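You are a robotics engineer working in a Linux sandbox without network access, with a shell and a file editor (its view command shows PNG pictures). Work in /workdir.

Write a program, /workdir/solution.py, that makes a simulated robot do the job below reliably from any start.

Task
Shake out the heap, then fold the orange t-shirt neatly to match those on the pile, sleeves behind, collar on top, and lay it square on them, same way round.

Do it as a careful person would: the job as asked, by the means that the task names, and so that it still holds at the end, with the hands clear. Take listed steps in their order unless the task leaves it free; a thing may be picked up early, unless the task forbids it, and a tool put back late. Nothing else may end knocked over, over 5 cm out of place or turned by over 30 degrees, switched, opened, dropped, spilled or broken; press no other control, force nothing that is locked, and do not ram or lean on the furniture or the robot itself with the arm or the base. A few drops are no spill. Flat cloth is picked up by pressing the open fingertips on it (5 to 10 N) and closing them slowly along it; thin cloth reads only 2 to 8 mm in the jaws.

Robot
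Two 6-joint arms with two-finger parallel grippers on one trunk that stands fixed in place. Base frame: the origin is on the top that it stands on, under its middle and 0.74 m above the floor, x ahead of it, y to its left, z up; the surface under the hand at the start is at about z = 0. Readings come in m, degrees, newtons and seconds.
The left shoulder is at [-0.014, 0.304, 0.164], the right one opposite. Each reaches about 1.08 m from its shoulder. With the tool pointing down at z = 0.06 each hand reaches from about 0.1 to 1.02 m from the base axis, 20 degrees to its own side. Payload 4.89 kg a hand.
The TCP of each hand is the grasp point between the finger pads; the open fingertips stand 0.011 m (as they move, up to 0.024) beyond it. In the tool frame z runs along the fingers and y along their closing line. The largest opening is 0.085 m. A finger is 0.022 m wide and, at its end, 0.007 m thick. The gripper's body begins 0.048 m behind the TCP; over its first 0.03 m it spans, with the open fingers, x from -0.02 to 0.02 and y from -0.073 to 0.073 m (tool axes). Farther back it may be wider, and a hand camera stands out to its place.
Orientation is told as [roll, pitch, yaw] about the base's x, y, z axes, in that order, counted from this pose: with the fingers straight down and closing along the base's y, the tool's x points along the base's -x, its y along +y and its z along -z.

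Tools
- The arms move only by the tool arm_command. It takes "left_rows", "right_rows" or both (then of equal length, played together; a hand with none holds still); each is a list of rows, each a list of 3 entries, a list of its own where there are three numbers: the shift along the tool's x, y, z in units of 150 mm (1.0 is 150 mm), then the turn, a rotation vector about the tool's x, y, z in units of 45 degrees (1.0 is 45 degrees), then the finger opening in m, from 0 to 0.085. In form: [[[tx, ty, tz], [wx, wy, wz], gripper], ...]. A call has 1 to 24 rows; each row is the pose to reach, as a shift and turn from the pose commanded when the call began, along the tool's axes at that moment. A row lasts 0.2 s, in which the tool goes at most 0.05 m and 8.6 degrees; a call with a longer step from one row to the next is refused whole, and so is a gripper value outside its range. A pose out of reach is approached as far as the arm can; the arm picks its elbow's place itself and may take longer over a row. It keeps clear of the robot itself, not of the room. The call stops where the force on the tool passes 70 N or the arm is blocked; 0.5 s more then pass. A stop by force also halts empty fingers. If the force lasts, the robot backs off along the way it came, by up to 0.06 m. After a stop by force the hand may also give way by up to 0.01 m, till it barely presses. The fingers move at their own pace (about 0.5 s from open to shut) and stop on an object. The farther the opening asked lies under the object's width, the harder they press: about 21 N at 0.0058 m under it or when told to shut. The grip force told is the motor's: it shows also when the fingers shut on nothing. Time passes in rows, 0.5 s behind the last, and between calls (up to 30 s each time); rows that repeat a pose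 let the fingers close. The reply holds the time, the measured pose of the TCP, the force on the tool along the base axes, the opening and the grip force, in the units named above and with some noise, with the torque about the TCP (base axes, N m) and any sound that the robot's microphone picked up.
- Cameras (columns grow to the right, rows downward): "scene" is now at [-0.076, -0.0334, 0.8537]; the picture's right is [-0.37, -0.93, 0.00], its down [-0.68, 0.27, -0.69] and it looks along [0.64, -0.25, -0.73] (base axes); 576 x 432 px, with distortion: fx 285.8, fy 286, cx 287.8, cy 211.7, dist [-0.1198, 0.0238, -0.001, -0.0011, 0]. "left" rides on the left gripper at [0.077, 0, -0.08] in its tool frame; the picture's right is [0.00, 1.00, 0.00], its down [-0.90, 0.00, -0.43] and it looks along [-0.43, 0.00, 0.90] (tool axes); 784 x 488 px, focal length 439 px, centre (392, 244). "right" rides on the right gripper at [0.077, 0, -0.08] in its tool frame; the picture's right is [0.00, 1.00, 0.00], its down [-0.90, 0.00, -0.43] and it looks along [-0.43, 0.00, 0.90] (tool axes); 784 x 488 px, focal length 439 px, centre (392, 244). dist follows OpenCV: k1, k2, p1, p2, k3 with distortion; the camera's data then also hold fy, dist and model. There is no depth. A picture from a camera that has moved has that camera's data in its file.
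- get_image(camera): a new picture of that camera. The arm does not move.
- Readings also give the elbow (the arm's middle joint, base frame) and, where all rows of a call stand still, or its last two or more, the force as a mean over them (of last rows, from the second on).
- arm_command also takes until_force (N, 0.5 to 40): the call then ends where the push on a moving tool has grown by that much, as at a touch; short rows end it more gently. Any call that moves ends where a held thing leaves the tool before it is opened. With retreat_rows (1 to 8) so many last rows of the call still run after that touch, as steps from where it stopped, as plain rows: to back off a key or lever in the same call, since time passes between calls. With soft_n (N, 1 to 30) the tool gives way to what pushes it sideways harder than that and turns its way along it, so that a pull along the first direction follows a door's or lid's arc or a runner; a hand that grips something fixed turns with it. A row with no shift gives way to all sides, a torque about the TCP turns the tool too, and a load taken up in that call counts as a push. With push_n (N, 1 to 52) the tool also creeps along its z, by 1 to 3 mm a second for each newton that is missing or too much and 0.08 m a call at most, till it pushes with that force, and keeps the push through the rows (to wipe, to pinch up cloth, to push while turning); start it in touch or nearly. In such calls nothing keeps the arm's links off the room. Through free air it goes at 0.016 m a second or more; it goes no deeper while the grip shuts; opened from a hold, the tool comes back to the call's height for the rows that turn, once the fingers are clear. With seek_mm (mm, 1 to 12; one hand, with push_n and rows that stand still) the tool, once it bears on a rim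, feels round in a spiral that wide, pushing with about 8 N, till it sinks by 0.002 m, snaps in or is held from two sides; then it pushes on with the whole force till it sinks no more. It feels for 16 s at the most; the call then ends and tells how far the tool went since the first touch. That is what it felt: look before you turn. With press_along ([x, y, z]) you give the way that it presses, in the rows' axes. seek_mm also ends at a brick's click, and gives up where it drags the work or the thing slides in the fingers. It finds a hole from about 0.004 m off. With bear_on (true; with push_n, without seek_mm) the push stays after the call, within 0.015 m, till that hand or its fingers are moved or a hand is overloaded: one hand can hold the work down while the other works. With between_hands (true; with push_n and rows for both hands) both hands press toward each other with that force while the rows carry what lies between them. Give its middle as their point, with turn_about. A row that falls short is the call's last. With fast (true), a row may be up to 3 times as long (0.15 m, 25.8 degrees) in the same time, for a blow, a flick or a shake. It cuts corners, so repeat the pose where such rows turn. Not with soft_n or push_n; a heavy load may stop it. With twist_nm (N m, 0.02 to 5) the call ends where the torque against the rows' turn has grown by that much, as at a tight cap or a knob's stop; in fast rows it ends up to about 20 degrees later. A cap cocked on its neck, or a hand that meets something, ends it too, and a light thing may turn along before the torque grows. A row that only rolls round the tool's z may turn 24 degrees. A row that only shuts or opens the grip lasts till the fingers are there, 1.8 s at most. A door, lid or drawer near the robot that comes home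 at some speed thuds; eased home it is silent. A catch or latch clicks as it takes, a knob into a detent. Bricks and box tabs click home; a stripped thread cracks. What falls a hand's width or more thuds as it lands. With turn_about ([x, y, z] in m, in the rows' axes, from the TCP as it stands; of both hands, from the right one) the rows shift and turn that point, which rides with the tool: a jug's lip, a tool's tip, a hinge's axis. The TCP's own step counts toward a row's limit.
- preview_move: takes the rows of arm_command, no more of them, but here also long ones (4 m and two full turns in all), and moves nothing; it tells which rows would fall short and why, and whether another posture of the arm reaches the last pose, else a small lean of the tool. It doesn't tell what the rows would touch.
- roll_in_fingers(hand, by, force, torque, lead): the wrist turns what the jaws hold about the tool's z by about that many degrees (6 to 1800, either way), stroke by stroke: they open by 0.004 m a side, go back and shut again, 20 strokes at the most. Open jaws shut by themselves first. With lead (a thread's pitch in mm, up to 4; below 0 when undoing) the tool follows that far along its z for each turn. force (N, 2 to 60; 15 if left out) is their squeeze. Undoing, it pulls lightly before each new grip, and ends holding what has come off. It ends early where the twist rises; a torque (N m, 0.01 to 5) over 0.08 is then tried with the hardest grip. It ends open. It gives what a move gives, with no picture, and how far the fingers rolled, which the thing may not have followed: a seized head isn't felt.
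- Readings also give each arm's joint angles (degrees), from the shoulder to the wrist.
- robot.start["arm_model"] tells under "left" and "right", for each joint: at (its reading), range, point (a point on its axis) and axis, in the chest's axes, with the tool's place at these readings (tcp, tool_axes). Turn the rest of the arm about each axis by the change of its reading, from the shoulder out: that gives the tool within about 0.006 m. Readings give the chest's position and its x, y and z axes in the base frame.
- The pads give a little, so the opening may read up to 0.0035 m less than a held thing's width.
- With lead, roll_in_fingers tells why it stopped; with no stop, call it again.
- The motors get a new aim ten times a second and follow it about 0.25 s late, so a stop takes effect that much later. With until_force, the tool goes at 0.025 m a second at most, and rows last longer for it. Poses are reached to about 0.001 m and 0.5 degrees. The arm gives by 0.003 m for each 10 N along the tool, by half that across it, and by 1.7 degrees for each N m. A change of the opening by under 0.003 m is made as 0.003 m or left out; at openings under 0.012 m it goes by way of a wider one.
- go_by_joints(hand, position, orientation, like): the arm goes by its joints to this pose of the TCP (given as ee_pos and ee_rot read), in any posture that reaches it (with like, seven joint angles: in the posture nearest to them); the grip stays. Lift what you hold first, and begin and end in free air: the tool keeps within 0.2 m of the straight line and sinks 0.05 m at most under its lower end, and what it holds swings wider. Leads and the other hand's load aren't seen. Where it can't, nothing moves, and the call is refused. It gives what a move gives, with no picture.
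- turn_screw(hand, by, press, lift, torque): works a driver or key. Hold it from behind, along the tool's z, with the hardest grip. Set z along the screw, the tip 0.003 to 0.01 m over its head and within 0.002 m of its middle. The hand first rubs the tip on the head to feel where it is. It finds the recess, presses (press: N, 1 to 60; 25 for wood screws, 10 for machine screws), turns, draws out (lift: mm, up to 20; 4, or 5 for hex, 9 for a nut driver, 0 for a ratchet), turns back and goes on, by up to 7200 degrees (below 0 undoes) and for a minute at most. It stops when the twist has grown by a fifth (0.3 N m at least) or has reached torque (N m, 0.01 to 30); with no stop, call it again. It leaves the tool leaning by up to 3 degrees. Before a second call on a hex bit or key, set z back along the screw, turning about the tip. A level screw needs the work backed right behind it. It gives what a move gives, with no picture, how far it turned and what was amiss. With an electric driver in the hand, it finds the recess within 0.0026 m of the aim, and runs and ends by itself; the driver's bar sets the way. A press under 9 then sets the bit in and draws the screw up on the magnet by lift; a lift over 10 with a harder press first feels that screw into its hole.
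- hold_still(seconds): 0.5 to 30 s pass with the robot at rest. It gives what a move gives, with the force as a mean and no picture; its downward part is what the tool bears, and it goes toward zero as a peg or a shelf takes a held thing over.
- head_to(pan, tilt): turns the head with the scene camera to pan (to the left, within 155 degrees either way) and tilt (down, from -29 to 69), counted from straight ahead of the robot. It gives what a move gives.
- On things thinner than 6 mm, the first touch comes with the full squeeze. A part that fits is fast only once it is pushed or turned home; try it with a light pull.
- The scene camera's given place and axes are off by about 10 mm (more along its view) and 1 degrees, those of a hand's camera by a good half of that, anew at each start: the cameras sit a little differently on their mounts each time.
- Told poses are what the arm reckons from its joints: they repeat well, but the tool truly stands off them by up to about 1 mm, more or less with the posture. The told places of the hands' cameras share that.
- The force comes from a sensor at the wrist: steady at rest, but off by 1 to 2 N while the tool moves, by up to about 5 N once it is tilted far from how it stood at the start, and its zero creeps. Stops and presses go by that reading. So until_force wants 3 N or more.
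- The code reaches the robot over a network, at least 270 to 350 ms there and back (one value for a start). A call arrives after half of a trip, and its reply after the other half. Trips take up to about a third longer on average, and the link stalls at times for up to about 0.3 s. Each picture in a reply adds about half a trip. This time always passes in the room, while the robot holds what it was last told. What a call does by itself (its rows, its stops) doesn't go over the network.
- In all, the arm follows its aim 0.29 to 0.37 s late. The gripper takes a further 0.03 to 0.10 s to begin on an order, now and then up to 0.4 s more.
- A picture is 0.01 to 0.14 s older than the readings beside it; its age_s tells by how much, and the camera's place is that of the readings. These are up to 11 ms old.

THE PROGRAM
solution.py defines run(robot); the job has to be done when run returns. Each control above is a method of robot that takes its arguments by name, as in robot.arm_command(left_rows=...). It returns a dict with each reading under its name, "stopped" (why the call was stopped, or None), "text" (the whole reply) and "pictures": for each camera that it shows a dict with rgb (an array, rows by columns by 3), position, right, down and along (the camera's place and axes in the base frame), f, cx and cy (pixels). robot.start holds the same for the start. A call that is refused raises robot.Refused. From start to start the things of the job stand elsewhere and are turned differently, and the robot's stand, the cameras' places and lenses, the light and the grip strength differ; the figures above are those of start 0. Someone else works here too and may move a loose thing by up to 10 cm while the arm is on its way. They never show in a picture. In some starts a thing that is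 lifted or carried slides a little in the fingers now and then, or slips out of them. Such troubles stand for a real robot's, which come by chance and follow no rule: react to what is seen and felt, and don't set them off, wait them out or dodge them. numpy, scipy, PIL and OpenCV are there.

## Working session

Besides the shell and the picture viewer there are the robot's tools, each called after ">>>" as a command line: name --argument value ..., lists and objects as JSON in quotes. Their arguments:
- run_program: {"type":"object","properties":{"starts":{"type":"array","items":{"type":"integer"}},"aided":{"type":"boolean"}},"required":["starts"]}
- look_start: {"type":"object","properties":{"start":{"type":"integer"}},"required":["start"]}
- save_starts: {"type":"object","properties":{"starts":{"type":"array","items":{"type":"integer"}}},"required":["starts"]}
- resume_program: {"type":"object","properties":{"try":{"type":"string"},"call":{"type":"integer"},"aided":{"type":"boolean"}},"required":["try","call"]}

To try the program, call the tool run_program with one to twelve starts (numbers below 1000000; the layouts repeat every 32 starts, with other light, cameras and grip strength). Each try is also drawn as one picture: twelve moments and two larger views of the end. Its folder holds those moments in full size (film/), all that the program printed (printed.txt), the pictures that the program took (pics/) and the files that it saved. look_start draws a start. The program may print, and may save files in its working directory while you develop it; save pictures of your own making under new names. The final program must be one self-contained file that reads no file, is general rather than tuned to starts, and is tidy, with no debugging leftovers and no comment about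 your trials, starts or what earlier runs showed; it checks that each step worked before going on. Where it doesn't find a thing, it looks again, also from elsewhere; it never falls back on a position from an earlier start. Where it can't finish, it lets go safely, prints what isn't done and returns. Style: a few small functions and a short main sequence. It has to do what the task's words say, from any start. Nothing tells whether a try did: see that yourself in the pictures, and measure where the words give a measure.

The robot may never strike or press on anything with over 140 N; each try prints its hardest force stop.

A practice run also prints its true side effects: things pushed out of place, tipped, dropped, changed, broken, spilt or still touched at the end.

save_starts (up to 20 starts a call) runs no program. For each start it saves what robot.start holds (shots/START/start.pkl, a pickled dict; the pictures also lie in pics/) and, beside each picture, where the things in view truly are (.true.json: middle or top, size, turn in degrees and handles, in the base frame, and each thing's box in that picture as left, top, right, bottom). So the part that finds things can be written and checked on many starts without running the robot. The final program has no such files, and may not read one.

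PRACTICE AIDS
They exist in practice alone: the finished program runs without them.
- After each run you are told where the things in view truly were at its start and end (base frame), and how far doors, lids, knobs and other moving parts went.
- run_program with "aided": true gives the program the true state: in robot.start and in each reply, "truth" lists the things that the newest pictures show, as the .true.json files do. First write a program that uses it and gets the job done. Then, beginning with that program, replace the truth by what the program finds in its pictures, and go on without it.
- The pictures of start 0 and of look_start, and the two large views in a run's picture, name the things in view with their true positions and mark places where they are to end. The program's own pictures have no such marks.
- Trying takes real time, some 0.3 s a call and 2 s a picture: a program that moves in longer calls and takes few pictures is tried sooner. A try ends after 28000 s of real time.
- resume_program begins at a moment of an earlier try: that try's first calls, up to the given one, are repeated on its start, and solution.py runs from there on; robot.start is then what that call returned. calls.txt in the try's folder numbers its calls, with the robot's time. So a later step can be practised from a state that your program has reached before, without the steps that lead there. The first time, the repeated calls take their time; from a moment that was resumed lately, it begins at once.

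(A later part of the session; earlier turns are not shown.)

```bash
cd /workdir; cat dev/v/c_cell.py; cat dev/v/z_dev.py
```

```text
# ---------------------------------------------------------------- the robot at work

class Cell:
    def __init__(self, robot):
        self.robot, self.state, self.room = robot, robot.start, Room()
        self.grip = np.full(2, OPEN)
        self.cast = self.fix = self.shirt = self.dropped_at = None
        self.moves_left = 40

    def reading(self, hand, name):
        return np.array(self.state[f"{HANDS[hand]}_{name}"])

    def axes(self, hand):
        return Rotation.from_euler("xyz", self.reading(hand, "ee_rot"), degrees=True).as_matrix() @ DOWN

    def pose(self, hand):
        axes, joints = self.axes(hand), self.reading(hand, "joint angles")
        turn = np.cross(UP, -axes[:, 2])
        turn *= np.arccos(np.clip(-axes[2, 2], -1, 1)) / max(norm(turn), 1e-9)
        yaw = np.radians(joints[0] - joints[6]) * (2 * hand - 1)
        yaw += wrap(heading((Rotation.from_rotvec(-turn).as_matrix() @ axes @ DOWN)[:, 0]) - yaw)
        return np.array([*(self.reading(hand, "ee_pos") + TIP * axes[:, 2]), *np.degrees([yaw, turn[1], -turn[0]])])

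    def stance(self):
        return np.array([self.pose(hand) for hand in BOTH])

    def load(self):
        return [hand for hand in BOTH if self.grip[hand] == 0]

    def holds(self, hand):
        return self.grip[hand] == 0 and self.reading(hand, "gripper_width") > 0.0012

    def send(self, path, hands=BOTH, **options):
        """One call along this path, with the fingers at their present setting."""
        for hand in hands:
            poses, axes = np.array(path)[:, hand], self.axes(hand)
            goals = tool_axes(poses)
            shifts = (poses[:, :3] - TIP * goals[:, :, 2] - self.reading(hand, "ee_pos")) @ axes / 0.15
            turns = Rotation.from_matrix(axes.T @ goals).as_rotvec(degrees=True) / 45
            options[HANDS[hand] + "_rows"] = [[s.tolist(), t.tolist(), float(self.grip[hand])] for s, t in zip(shifts, turns)]
        try:
            self.state = self.robot.arm_command(**options)
        except self.robot.Refused as refusal:
            raise Trouble(f"a move was refused: {refusal}")
        if "passed its limit" in (self.state["stopped"] or ""):
            raise Trouble("a hand met something")

    def fingers(self, hands, opening, **options):
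        self.grip[hands] = opening
        self.send([self.stance()], hands, **options)

    def follow(self, path):
        """Goes along the path, takes it up again where a call ends early, and tells whether it arrived."""
        setbacks = 0
        while len(path) and setbacks < 3:
            path = divided([self.stance(), *path], 0.047, 8)[1:]
            self.send(path[:24])
            if not all(map(self.holds, self.load())):
                raise Trouble("the shirt slipped from the fingers")
            off = norm((path[:24] - self.stance()) * [1, 1, 1, 0.002, 0.002, 0.002]).max(1)
            setbacks += off[-1] > 0.015
            path = path[len(off) if off[-1] <= 0.015 else min(off.argmin() + 1, len(off) - 1):]
        return len(path) == 0

    def eased(self, stances, share):
        wished = divided([self.stance(), *stances], 0.07, 30)
        give = freedom(wished, share)
        give[0] = 0
        return self.room.ease(wished, give, self.load())

    def travel(self, goal):
        """Takes the empty hands to this stance: together or, where they would meet, one after the other."""
        now, options, self.grip[:] = self.stance(), [], OPEN
        ways = [[goal], [[goal[0], now[1]], goal], [[now[0], goal[1]], goal], [[REST[0], now[1]], [REST[0], goal[1]], goal], [REST, goal]]
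        for way in ways:
            options.append(self.eased(np.array(way), 0.3))
            if options[-1][2] > min(0, self.room.gaps(np.array([now, goal])).min() - 0.005):
                break
        return self.follow(max(options, key=lambda option: option[2])[0][1:])

    # ------------------------------------------------------------ looking

    def picture(self, hand):
        pic = self.robot.get_image(camera=HANDS[hand])["pictures"][HANDS[hand]]
        return pic if self.fix is None else corrected(dict(pic, cast=self.cast[hand]), self.fix[hand])

    def watch_from(self, *poses):
        self.travel(np.array(poses, float))
        return [self.picture(hand) for hand in BOTH]

    def overview(self, shift=0.0):
        return self.watch_from([0.42 - shift, -0.02 + shift, 0.47, 90, 0, 10], [0.42 - shift, -0.26 + shift, 0.47, -90, 0, -10])

    def survey(self):
        """Calibrates the hand cameras and finds the table and the pile."""
        pics = [self.robot.start["pictures"][name] for name in HANDS]
        pics += self.watch_from([0.38, 0.06, 0.33, 0, 0, 0], [0.42, -0.24, 0.33, 0, 0, 0])
        pics += self.watch_from([0.38, 0.06, 0.38, -80, 0, 0], [0.42, -0.24, 0.38, -135, 0, 0])
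        pics += self.overview()
        self.cast = [colour_cast(pics[hand::2]) for hand in BOTH]
        pics = [dict(pic, cast=self.cast[k % 2]) for k, pic in enumerate(pics)]
        self.fix = calibrate(pics)
        pics = [corrected(pic, self.fix[k % 2]) for k, pic in enumerate(pics)]
        for shift in (0.08, 0.16, 0.0):
            cloth, wood, _, seen = from_above(pics[-2:], 0.0)
            if self.room.table is None:
                self.room.table = find_table(cloth, wood, seen)
            cloth, _, white, _ = from_above(pics, PILE_TOP)
            shapes = sorted((Shape(mask, white) for mask in parts(cloth, 0.015)), key=lambda s: (s.area > 0.1, -s.centre[1]))
            if self.room.table is not None and any(self.measure_pile(shape.centre) for shape in shapes[:2]):
                return
            pics = self.overview(shift)
        raise Trouble("the table with its pile is not in view")

    def view_of(self, point):
        """A hand camera's picture from straight above this point."""
        hand = int(point[1] < -0.1)
        views = np.array([REST] * 19)
        views[:, hand] = [[*(point + 0.035 * unit(a)), 0.36, np.degrees(a), *(22 * unit(a))] for a in np.radians(np.arange(-135, 136, 15))]
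        self.travel(views[(shortfall(self.room.gaps(views)) + abs(views[:, hand, 3] - self.pose(hand)[3]) / 1000).argmin()])
        return self.picture(hand)

    def without_pile(self, pic):
        return dict(pic, blind=[in_picture(pic, self.room.pile_box())])

    def look_down(self, point, height):
        """The cloth at this point, seen from close by."""
        pic = self.view_of(point)
        cloth, _, white, _ = from_above([pic if height > PILE_TOP / 2 else self.without_pile(pic)], height)
        masks = parts(cloth & (norm(GRID - point) < 0.3))
        return Shape(min(masks, key=lambda mask: norm(GRID[mask] - point).mean()), white) if masks else None

    def measure_pile(self, near):
        shape = self.look_down(near, PILE_TOP - 0.01)
        if shape is None or shape.emblem is None:
            return False
        frame, size = shape.rectangle(heading(shape.emblem - shape.centre))
        if abs(size - PACKET).max() > 0.035 or shape.area < 0.85 * size.prod():
            return False
        self.room.pile, self.room.pile_size = frame, size
        return True

    def look(self):
        """The shirt as it lies now, with further views where its outline is hidden."""
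        pics = self.overview()
        if from_above(pics, PILE_TOP)[1][self.room.off_pile(GRID) < -0.015].mean() > 0.08:
            self.measure_pile(self.room.pile[:2])
        for more in (True, True, False):
            cloth, wood, white, _ = from_above([self.without_pile(pic) for pic in pics], 0.006)
            masks = parts(cloth & (local(self.room.table, GRID).max(-1) < 0.04), 0.008)
            rim = ndimage.binary_dilation(masks[0], iterations=5) if masks else True
            hidden = parts(rim & ~cloth & ~wood & (self.room.free(GRID) > 0), 0.0002)
            if not (hidden and more):
                break
            pics.append(self.view_of(GRID[hidden[0]].mean(0)))
        if not masks and (self.dropped_at is None or self.room.off_pile(self.dropped_at).min() > 0.05):
            raise Trouble("the shirt is not in view")
        self.shirt = Shape(masks[0], white) if masks else self.look_down(self.room.pile[:2], PILE_TOP)
        return self.shirt

    # ------------------------------------------------------------ handling cloth

    def aim(self, path, hands):
        """Hovers over the path's pinch and shifts it by as much as the cloth's edge is seen to be off from there."""
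        if not self.travel(path[0]):
            raise Trouble("the hands did not get over the shirt")
        shifts = np.stack(np.meshgrid(*[np.arange(-0.04, 0.041, 0.004)] * 2), -1).reshape(-1, 2)
        for hand in hands:
            pose = path[STEPS, hand]
            cloth, _, _, seen = from_above([self.without_pile(self.picture(hand))], pose[2] + 0.003)
            near = seen & (norm(GRID - pose[:2]) < 0.05)
            if near.sum() > 400:
                wrong = ((sample(self.shirt.field, GRID[near] - shifts[:, None]) > 0) != cloth[near]).mean(1)
                best = (wrong + 2 * norm(shifts)).argmin()
                if wrong[best] > 0.2 or norm(shifts[best]) > 0.03:
                    raise Moved("the shirt has been moved")
                path[1:STEPS + 2, hand, :2] += shifts[best]

    def pinch(self, path, hands=BOTH, opening=0.04, thickness=0.0012):
        """Presses the open fingertips on the cloth and closes them along it, anew where they took too few layers."""
        self.aim(path, hands)
        down, missing = path[1:STEPS + 1].copy(), hands
        down[-1, :, 2] += 0.011 * np.sin(np.radians(norm(down[-1, :, 4:])))
        self.grip[hands] = opening
        if not self.follow(down):
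            raise Trouble("the hands did not get down to the shirt")
        for again in range(3):
            self.fingers(missing, 0, push_n=10)
            missing = [hand for hand in hands if self.reading(hand, "gripper_width") < thickness]
            if not missing or again == 2:
                break
            self.fingers(missing, opening + 0.015)
            down = np.array([self.stance()] * 2)
            for hand in missing:
                down[:, hand, :2] = self.shirt.inset(down[0, hand, :2], self.shirt.depth(down[:1, hand, :2])[0] + 0.005)
                down[:, hand, 2] += [0.02, 0.003]
            self.follow(down)
        if not all(map(self.holds, hands)):
            self.release(hands)
            raise Moved("the fingers found no cloth")

    def release(self, hands=BOTH, sweep=(0, 0)):
        """Opens the fingers, brushes the cloth's edge flat with them if asked, and draws them back."""
        self.dropped_at = self.stance()[hands, :2]
        self.fingers(hands, 0.03)
        away = np.array([self.stance()] * 3)
        away[:, hands, :2] += sweep
        away[1:, hands, :3] -= 0.03 * tool_axes(away[0, hands])[..., 2]
        away[2, hands, 2] += 0.1
        self.follow(self.eased(away, 0.15)[0][1:])

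    def let_go(self):
        """Lowers whatever the hands still hold toward the middle of the table, and opens them."""
        middle = GRID.reshape(-1, 2)[self.room.free(GRID).argmax()]
        for lowering in (True, True, False):
            self.grip[[hand for hand in self.load() if not self.holds(hand)]] = OPEN
            load, goal = self.load(), np.array([self.stance()] * 2)
            with contextlib.suppress(Trouble):
                if load and lowering and goal[0, load, 2].max() > 0.08:
                    goal[:, :, :2] += 0.7 * (middle - goal[0, load, :2].mean(0))
                    goal[1, load, 2] = 0.06
                    self.follow(self.eased(goal, 0.15)[0][1:])
                if load:
                    self.release(load)

    def shake(self, depth):
        """Jerks the loaded hands down and up again, as far as the arms have room."""
        dips = self.stance() - np.linspace(0, depth, 5)[:, None, None] * RISE
        low = dips[np.cumprod(self.room.gaps(dips[1:]).min(-1) > -0.005).sum()]
        self.send([low, dips[0], low, dips[0], dips[0]], self.load(), fast=True)

    def stretch(self, path, limit):
        """Draws the hands apart till the cloth is taut; gives the path with the hands that far apart."""
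        self.send(divided(self.eased(apart(self.stance()[None], limit), 0.03)[0], 0.047, 8)[1:25], until_force=3)
        span = norm(np.subtract(*self.stance()[:, :2])) - (0.015 if self.state["stopped"] else 0)
        return self.eased(apart(path, span), 0.03)[0][1:]


def apart(path, span):
    """The path with the hands at this distance from each other."""
    line = path[:, 0, :2] - path[:, 1, :2]
    step = (span / norm(line)[:, None] - 1) * line / 2
    return path + np.stack([step, -step], 1) @ np.eye(2, 6)


# ======== development hooks
import os, time, pickle, traceback
from PIL import Image
np.set_printoptions(suppress=True, precision=3, linewidth=250)
T0 = time.time(); CELLS = []; COUNT = [0]; PICS = []; CALLS = [0]
class Enough(BaseException): pass
def log(*a):
    t = CELLS[0].state['time'] if CELLS else 0
    with open('log.txt', 'a') as f: f.write(f'[{time.time()-T0:5.0f} {t:4.0f} #{CALLS[0]}] ' + ' '.join(map(str, a)) + '\n')
def hands(c): return ' '.join(f"{'lr'[h]}{c.pose(h)[:3].round(3)}{c.pose(h)[3:].round(0)} F{c.reading(h, 'contact_force').round(0)} w{c.reading(h, 'gripper_width')}" for h in BOTH)
def short(r):
    if isinstance(r, (tuple, list)): return '(' + ', '.join(short(x) for x in r) + ')'
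    if isinstance(r, Shape): return f'Shape(area {r.area:.3f} c {r.centre} emb {r.emblem})'
    if isinstance(r, (float, np.floating)): return f'{r:.3f}'
    if isinstance(r, np.ndarray) and r.ndim > 1: return str(r.shape)
    return str(r)[:80]
def hook(owner, name, before=False, state=False):
    f = owner[name] if isinstance(owner, dict) else getattr(owner, name)
    def g(*a, **k):
        if before: log('>>', name)
        try: r = f(*a, **k)
        except Trouble as e: log('!!', name, e); raise
        if r is not None or state: log(name, short(r) if r is not None else '', hands(CELLS[0]) if state else '')
        return r
    owner.__setitem__(name, g) if isinstance(owner, dict) else setattr(owner, name, g)
def rgb_top(pics, height):
    best = np.zeros(GRID.shape[:2]); out = np.zeros((*best.shape, 3), 'u1')
    for pic in pics:
        rays = np.dstack([GRID, np.full(best.shape, height)]) - pic['position']; d = np.maximum(rays @ pic['along'], 1e-3)
        u, v = ((pic[c] + pic['f'] * (rays @ pic[x]) / d).astype('f4') for c, x in (('cx', 'right'), ('cy', 'down')))
        w = cv2.remap(colours(pic)[3].astype('f4'), u, v, 1) / (1 + norm(rays[..., :2]))
        out[w > best] = cv2.remap(pic['rgb'], u, v, 1)[w > best]; best = np.maximum(best, w)
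    return out
_fa = from_above
def from_above(pics, height):
    PICS[:] = [pics, height]; return _fa(pics, height)
def snap(tag, shape):
    c = CELLS[0]; COUNT[0] += 1; im = rgb_top(*PICS); px = lambda p: np.round((np.asarray(p) - CORNER) / CELL).astype('i4')
    if c.room.pile is not None: cv2.polylines(im, [px(place(c.room.pile, c.room.pile_size / 2 * np.array([[1, 1], [1, -1], [-1, -1], [-1, 1]])))], True, (0, 0, 255))
    cv2.polylines(im, [px(place(c.room.table, [(-1, 0), (0, 0), (0, -.8)]))], False, (0, 0, 255))
    Image.fromarray(np.ascontiguousarray(np.swapaxes(im, 0, 1)[::-1, ::-1][50:])).save(f'top{COUNT[0]:02d}_{tag}.png')
    pickle.dump(dict(mask=None if shape is None else np.packbits(shape.field > 0), emblem=None if shape is None else shape.emblem, table=c.room.table, pile=c.room.pile, size=c.room.pile_size,
                     height=PICS[1], truth=TRUTH[0], pics=[dict(p, rgb=cv2.imencode('.jpg', p['rgb'], [1, 97])[1]) for p in PICS[0]]), open(f'view{COUNT[0]:02d}.pkl', 'wb'))
    log('picture', COUNT[0], tag, len(PICS[0]))
    ts = TRUTH[0]['things'] if isinstance(TRUTH[0], dict) else TRUTH[0] or []
    log('  truth', *[{k: v for k, v in t.items() if k not in ('box', 'name', 'corners')} for t in ts if 'lies_open' in t])
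_look, _down, _init, _send, _pic = Cell.look, Cell.look_down, Cell.__init__, Cell.send, Cell.picture
def look(c):
    s = _look(c); snap('look', s); log('side', round(s.side()[1], 2))
    if time.time() - T0 > V.get('cap', 1e9): raise Enough
    return s
def look_down(c, *a): s = _down(c, *a); snap('down', s); return s
def init(c, r): _init(c, Spy(r)); CELLS[:] = [c]
TRUTH = [None]
class Spy:
    def __init__(s, r): s.r = r
    def __getattr__(s, n): return getattr(s.r, n)
    def get_image(s, **k):
        r = s.r.get_image(**k); t = r.get('truth')
        if t: TRUTH[0] = t
        return r
def picture(c, h): CALLS[0] += 1; return _pic(c, h)
_fing = Cell.fingers
def fingers(c, hs, o, **k):
    _fing(c, hs, o, **k)
    if 'push_n' in k: log('  shut', k['push_n'], *[f"{'lr'[h]} {norm(c.pose(h)[4:]):.0f}deg w{c.reading(h, 'gripper_width')}" for h in hs])
Cell.fingers = fingers
def send(c, path, hs=BOTH, **k):
    CALLS[0] += 1; gap = c.room.gaps(np.array(path))
    try: _send(c, path, hs, **k)
    finally:
        odd = [l[:200] for l in c.state['text'].split('\n') if 'reach' in l or 'sound' in l or 'heard' in l]
        if c.state['stopped'] or odd or gap.min() < -.012: log('  call:', (c.state['stopped'] or '')[:200], *odd, f'model {gap.min():.3f} k{gap.min(0).argmin()}', hands(c))
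Cell.look, Cell.look_down, Cell.__init__, Cell.send, Cell.picture = look, look_down, init, send, picture
_aim = Cell.aim
def aim(c, path, hs):
    old = path[STEPS, :, :2].copy(); _aim(c, path, hs); log('aim', *(path[STEPS, :, :2] - old))
Cell.aim = aim
_rel = Cell.release
def release(c, *a): log('release', hands(c)); _rel(c, *a)
Cell.release = release
for n in ('pinch', 'stretch'): hook(Cell, n, state=True)
for n in ('look', 'look_down'): hook(Cell, n)
for n in ('rectangle',): hook(Shape, n)
for n in ('plan', 'choose'): hook(Room, n)
for n in ('check', 'find_table', 'find_shoulders', 'fold_lines'): hook(globals(), n)
hook(Cell, 'let_go', True, True)
hook(globals(), 'take_from_top', state=True)
for n in ('dangle', 'spread_by_ends', 'spread_by_shoulders', 'spread_by_side', 'turn_over', 'fold_side', 'fold_across', 'lay_on_pile', 'check_stack'): hook(globals(), n, True)
_run = run
def run(robot):
    try: _run(robot)
    except Enough: log('time cap')
    except Exception: log(traceback.format_exc()); raise
    log('end')
```

```bash
cd /workdir; cat dev/v/a_see.py
```

```text
"""Shakes out a t-shirt, folds it like those on the pile and lays it on them."""
import contextlib
import itertools

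import cv2
import numpy as np
from scipy import ndimage, optimize
from scipy.spatial.transform import Rotation

HANDS, BOTH, RIGHT = ("left", "right"), [0, 1], [1]
UP, RISE = np.eye(3)[2], np.eye(6)[2]
OPEN = 0.085


class Trouble(Exception):
    """A step did not work."""


class Cramped(Trouble):
    """The arms have no room for a move, so it was not begun."""


class Moved(Trouble):
    """The shirt is not where it was seen, or the fingers found nothing there."""


def unit(angle):
    return np.stack([np.cos(angle), np.sin(angle)], -1)


def heading(v):
    return np.arctan2(v[..., 1], v[..., 0])


def norm(v):
    return np.linalg.norm(v, axis=-1)


def wrap(angle):
    return (angle + np.pi) % (2 * np.pi) - np.pi


def place(frame, points):
    """Base coordinates of (across, along) points in frames (x, y, heading of 'along')."""
    frame, points = np.asarray(frame, float)[..., None, :], np.asarray(points, float)
    return frame[..., :2] + points[..., :1] * unit(frame[..., 2] - np.pi / 2) + points[..., 1:] * unit(frame[..., 2])


def local(frame, points):
    return (points - frame[:2]) @ unit(frame[2] - np.array([np.pi / 2, 0])).T


# ---------------------------------------------------------------- pictures

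CELL = 0.002
CORNER = np.array([-0.3, -1.0])
FINGER = np.array([(165, 315), (262, 315), (262, 410), (235, 488), (10, 488)])
GRID = np.stack(np.meshgrid(np.arange(700), np.arange(850)), -1) * CELL + CORNER


def sample(image, points):
    cells = np.clip(np.round((points - CORNER) / CELL).astype(int), 0, np.array(image.shape[::-1]) - 1)
    return image[cells[..., 1], cells[..., 0]]


def corrected(pic, fix):
    axes = np.array([pic["right"], pic["down"], pic["along"]])
    right, down, along = Rotation.from_rotvec(fix[3:]).as_matrix() @ axes
    return dict(pic, position=pic["position"] + fix[:3] @ axes, right=right, down=down, along=along)


def in_picture(pic, points):
    rays = (points - pic["position"]) @ np.array([pic["right"], pic["down"], pic["along"]]).T
    return [pic["cx"], pic["cy"]] + pic["f"] * rays[..., :2] / np.maximum(rays[..., 2:], 0.02)


def read(image, pic, points):
    return ndimage.map_coordinates(image, in_picture(pic, points).T[::-1], order=1)


def tints(pic):
    """Per pixel: how red, how yellow and how bright it is."""
    log = np.log(cv2.GaussianBlur(pic["rgb"].astype("f4"), (0, 0), 1.0) + 4)
    return np.dstack([log[..., 0] - log[..., 1], log[..., 0] - log[..., 2], log[..., 0]])


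def colour_cast(pics):
    """The camera's tint, read off its grey fingers."""
    return np.min([np.median(tints(pic)[400:470, np.r_[110:160, 625:675]], axis=(0, 1)) for pic in pics], axis=0) * [1, 1, 0]


def colours(pic):
    """Masks of a hand camera's picture: orange cloth, wood, white, and what is not screened off."""
    red, yellow, bright = (tints(pic) - pic["cast"]).transpose(2, 0, 1)
    free = np.ones(red.shape, "u1")
    for screen in (FINGER, FINGER * [-1, 1] + [783, 0], *pic.get("blind", [])):
        cv2.fillConvexPoly(free, cv2.convexHull(screen.astype("i4")), 0)
    free = free > 0
    warm = free & (yellow > 0.17) & (bright > 3.5)
    cloth = warm & (yellow > 0.5) & (0.7 * red + 0.3 * yellow > np.interp(np.exp(bright), [150, 200, 255], [0.48, 0.39, 0.31]))
    return cloth, warm & ~cloth, free & ~warm & (bright > 4.3), free


def from_above(pics, height):
    """The masks on a level plane, each place taken from the picture that sees it best."""
    best, masks = np.zeros(GRID.shape[:2]), np.zeros((*GRID.shape[:2], 4), bool)
    for pic in pics:
        pixels = in_picture(pic, np.dstack([GRID, np.full(best.shape, height)])).astype("f4")
        seen = cv2.remap(np.dstack(colours(pic)).astype("f4"), pixels, None, cv2.INTER_LINEAR) > 0.5
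        worth = seen @ [1, 1, 0.2, 0.2] / (1 + norm(GRID - pic["position"][:2]))
        masks[worth > best] = seen[worth > best]
        best = np.maximum(best, worth)
    cloth, wood, white, seen = masks.transpose(2, 0, 1)
    disc = cv2.getStructuringElement(cv2.MORPH_ELLIPSE, (51, 51))
    cloth = ndimage.binary_opening(cloth, iterations=2)
    white = white & ndimage.binary_fill_holes(cv2.morphologyEx(cloth.astype("u1"), cv2.MORPH_CLOSE, disc))
    return ndimage.binary_fill_holes(ndimage.binary_closing(cloth | white, iterations=2)), wood, white, seen


def parts(mask, least=0.004):
    labels, _ = ndimage.label(ndimage.binary_opening(mask, iterations=2))
    areas = np.bincount(labels.ravel()) * CELL ** 2
    return [labels == k for k in np.argsort(-areas) if k and areas[k] > least]


def grain(pic, spots, size):
    """The wood's pattern at this scale, and the spots at which it shows."""
    blur, log = size * pic["f"] / pic["position"][2], np.log(pic["rgb"][..., 1:].sum(-1) + 8.0)
    cloth, _, _, free = colours(pic)
    clear = ndimage.distance_transform_edt(np.pad((free & ~cloth & (log > 4.6))[1:-1, 1:-1], 1))
    return cv2.GaussianBlur(log, (0, 0), blur) - cv2.GaussianBlur(log, (0, 0), 2.5 * blur), read(clear, pic, spots) > 4 * blur + 8


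def calibrate(pics):
    """How each hand camera sits on its mount, from the table's grain in pictures that they took by turns."""
    top, fix = ndimage.binary_erosion(ndimage.binary_closing(from_above(pics[-2:], 0.0)[1], iterations=3), iterations=10), np.zeros(12)
    for step in (5, 3, 2):
        spots = GRID[::step, ::step][top[::step, ::step]] @ np.eye(2, 3)
        patterns, shown = zip(*(grain(pic, spots, 0.0017 * (step - 1)) for pic in pics))
        shown = np.array(shown) & (np.sum(shown, axis=0) > 1)

        def misfit(x):
            values = np.zeros(shown.shape)
            for k, pic in enumerate(pics):
                values[k, shown[k]] = read(patterns[k], corrected(pic, x.reshape(2, 6)[k % 2]), spots[shown[k]])
            errors = values - values.sum(0) / np.maximum(shown.sum(0), 1)
            return np.append(np.arctan(errors[shown] / 0.01), x / 0.002)
        fix = optimize.least_squares(misfit, fix, x_scale=0.01, max_nfev=15, ftol=1e-4).x
    return fix.reshape(2, 6)


def find_table(cloth, wood, seen):
    """A frame on the table's far right corner, with 'along' pointing over the far edge."""
    tops = parts(ndimage.binary_opening(ndimage.binary_closing(cloth | wood, iterations=3), iterations=6), 0.1)
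    if not tops:
        return None
    rim = GRID[tops[0] & ~ndimage.binary_erosion(tops[0]) & ndimage.binary_erosion(seen, iterations=10)]

    def edge(angle):
        reach = rim @ unit(angle)
        counts, bins = np.histogram(reach, np.arange(GRID[tops[0]].mean(0) @ unit(angle) + 0.1, 1.5, 0.002))
        counts = np.convolve(counts, [1, 2, 3, 2, 1], "same")
        return counts.max(), bins[counts.argmax()] + 0.001
    angle = max(np.radians(np.arange(-25, 65, 0.5)), key=lambda a: edge(a)[0] + edge(a - np.pi / 2)[0])
    return np.array([*(edge(angle)[1] * unit(angle) + edge(angle - np.pi / 2)[1] * unit(angle - np.pi / 2)), angle])


class Shape:
    """The silhouette of a piece of cloth, with the middle of its round print if that shows."""

    def __init__(self, mask, white):
        self.points, self.area = GRID[mask], mask.sum() * CELL ** 2
        self.centre = self.points.mean(0)
        self.field = CELL * (ndimage.distance_transform_edt(mask) - ndimage.distance_transform_edt(~mask))
        self.hull = cv2.convexHull(self.points.astype("f4"))[:, 0].astype(float)
        self.white = GRID[ndimage.binary_opening(white & (self.field > 0.006))]
        prints = parts(ndimage.binary_fill_holes(ndimage.binary_closing(white & mask, iterations=3)), 0.002)
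        self.emblem = GRID[prints[0]].mean(0) if prints else None

    def depth(self, points):
        """How far the points lie inside the outline."""
        return ndimage.map_coordinates(self.field, np.moveaxis((points - CORNER) / CELL, -1, 0)[::-1], order=1, mode="nearest")

    def inset(self, point, depth):
        """The place nearest to the point that lies this far inside the outline."""
        inner = self.points[sample(self.field, self.points) >= min(depth, self.field.max())]
        return inner[norm(inner - point).argmin()]

    def corner(self, frame, way):
        """The outline's farthest point in this direction of the frame."""
        return self.hull[(local(frame, self.hull) @ way).argmax()]

    def ends(self):
        gaps = norm(self.hull[:, None] - self.hull)
        return self.hull[list(np.unravel_index(gaps.argmax(), gaps.shape))]

    def side(self):
        """The two tips that look most like a cuff and a corner of the hem, with the armpit between, and their misfit."""
        around = np.vstack([radius * unit(np.arange(24) * np.pi / 12) for radius in (0.03, 0.05)])
        blunt = np.maximum((self.depth(self.hull[:, None] + around) > 0).mean(1) - 0.27, 0)
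        gaps = -self.depth(np.linspace(self.hull[:, None], self.hull[None], 13, axis=2))
        misfit = abs(gaps - np.interp(np.linspace(0, 1, 13), [0, 0.3, 1], [0, 0.05, 0])).mean(-1) / 0.01
        misfit += abs(norm(self.hull[:, None] - self.hull) - 0.385) / 0.05 + (blunt[:, None] + blunt) / 0.15
        return self.hull[list(np.unravel_index(misfit.argmin(), misfit.shape))], misfit.min()

    def rectangle(self, near):
        """The frame and size of the rectangle that the shape fills best, headed about as given."""
        def bounds(angle):
            return np.percentile(local(np.array([0, 0, angle]), self.points[::3]), [1, 99], axis=0)
        angle = min(near + np.radians(np.arange(-45, 45)), key=lambda a: np.ptp(bounds(a), axis=0).prod())
        return np.array([*place([0, 0, angle], [bounds(angle).mean(0)])[0], angle]), np.ptp(bounds(angle), axis=0) / 0.98

    def match(self, outline, near=None, within=0.012):
        """The share of the outline that can be laid on the shape's own, and the frame that does it."""
        headings = np.radians(np.arange(0, 360, 4)) if near is None else near + np.radians(np.arange(-60, 61, 4))
        spots = self.centre + np.stack(np.meshgrid(*[np.arange(-0.15, 0.151, 0.012)] * 2), -1).reshape(-1, 2)
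        frames = np.vstack([np.c_[spots - 0.28 * unit(angle), np.full(len(spots), angle)] for angle in headings])
        normals = np.gradient(outline, axis=0)[:, ::-1] * [1, -1]
        normals *= ((within + 0.006) * np.sign(normals[:, 0] @ outline[:, 0]) / norm(normals))[:, None]
        inner, outer = (sample(self.field, place(frames, (outline + k * normals)[::2])) for k in (-1, 1))
        return self.refine(outline, frames[((inner > 0) & (outer < 0)).sum(1).argmax()], within)

    def refine(self, outline, frame, within=0.012):
        for scale in (1.6 * within, 0.5 * within):
            frame = optimize.least_squares(lambda f: self.depth(place(f, outline)), frame, loss="cauchy", f_scale=scale).x
        return np.mean(abs(self.depth(place(frame, outline))) < within), frame


# ---------------------------------------------------------------- the shirt's pattern

def dense(corners, step=0.012):
    corners = np.array(corners, float)
    run = np.append(0, np.cumsum(norm(np.diff(corners, axis=0))))
    return np.stack([np.interp(np.arange(0, run[-1], step), run, c) for c in corners.T], -1)


def filled(points):
    """Places spread over the area that the points span."""
    hull = cv2.convexHull(np.array(points, "f4"))[:, 0]
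    rim = dense([*hull, hull[0]], 0.09)
    return np.vstack([hull, rim, (rim[::2] + rim.mean(0)) / 2, rim.mean(0)])


FOLD, LENGTH, EMBLEM, NAPE = 0.104, 0.49, np.array([0.0, 0.322]), np.array([0.0, 0.48])
SHOULDER = dense([NAPE, (0.03, 0.483), (0.055, 0.495), (0.07, 0.485), (0.152, 0.455)], 0.006)
SLEEVE = dense([(0.16, 0.452), (0.28, 0.378), (0.222, 0.28)])
WAIST = dense([(0, 0), (0.175, 0), (0.175, 0.12)])
BODY = np.vstack([WAIST, dense([(0.175, 0.12), (0.175, 0.2)]), SHOULDER[-6::-2]])
OPEN_SIDE = dense([(0.06, 0.005), (0.177, 0.005), (0.177, 0.29), (0.218, 0.28), (0.272, 0.38), (0.16, 0.455), (0.058, 0.498)])
FOLDED_SIDE = dense([(0.03, 0.005), (FOLD, 0.005), (FOLD, 0.476), (0.058, 0.498)])
CUFF, HEM = np.array([0.25, 0.368]), np.array([0.163, 0.018])
FOLD_GRIPS, PACKET = np.array([(FOLD + 0.006, 0.461), (FOLD + 0.004, 0.015)]), np.array([0.207, 0.24])


def mirror(points, side):
    return np.asarray(points) * [side, 1]


def whole(half, other, side=1):
    """The outline with the first half on this side."""
    return np.vstack([mirror(other, -side)[::-1], mirror(half, side)])
```

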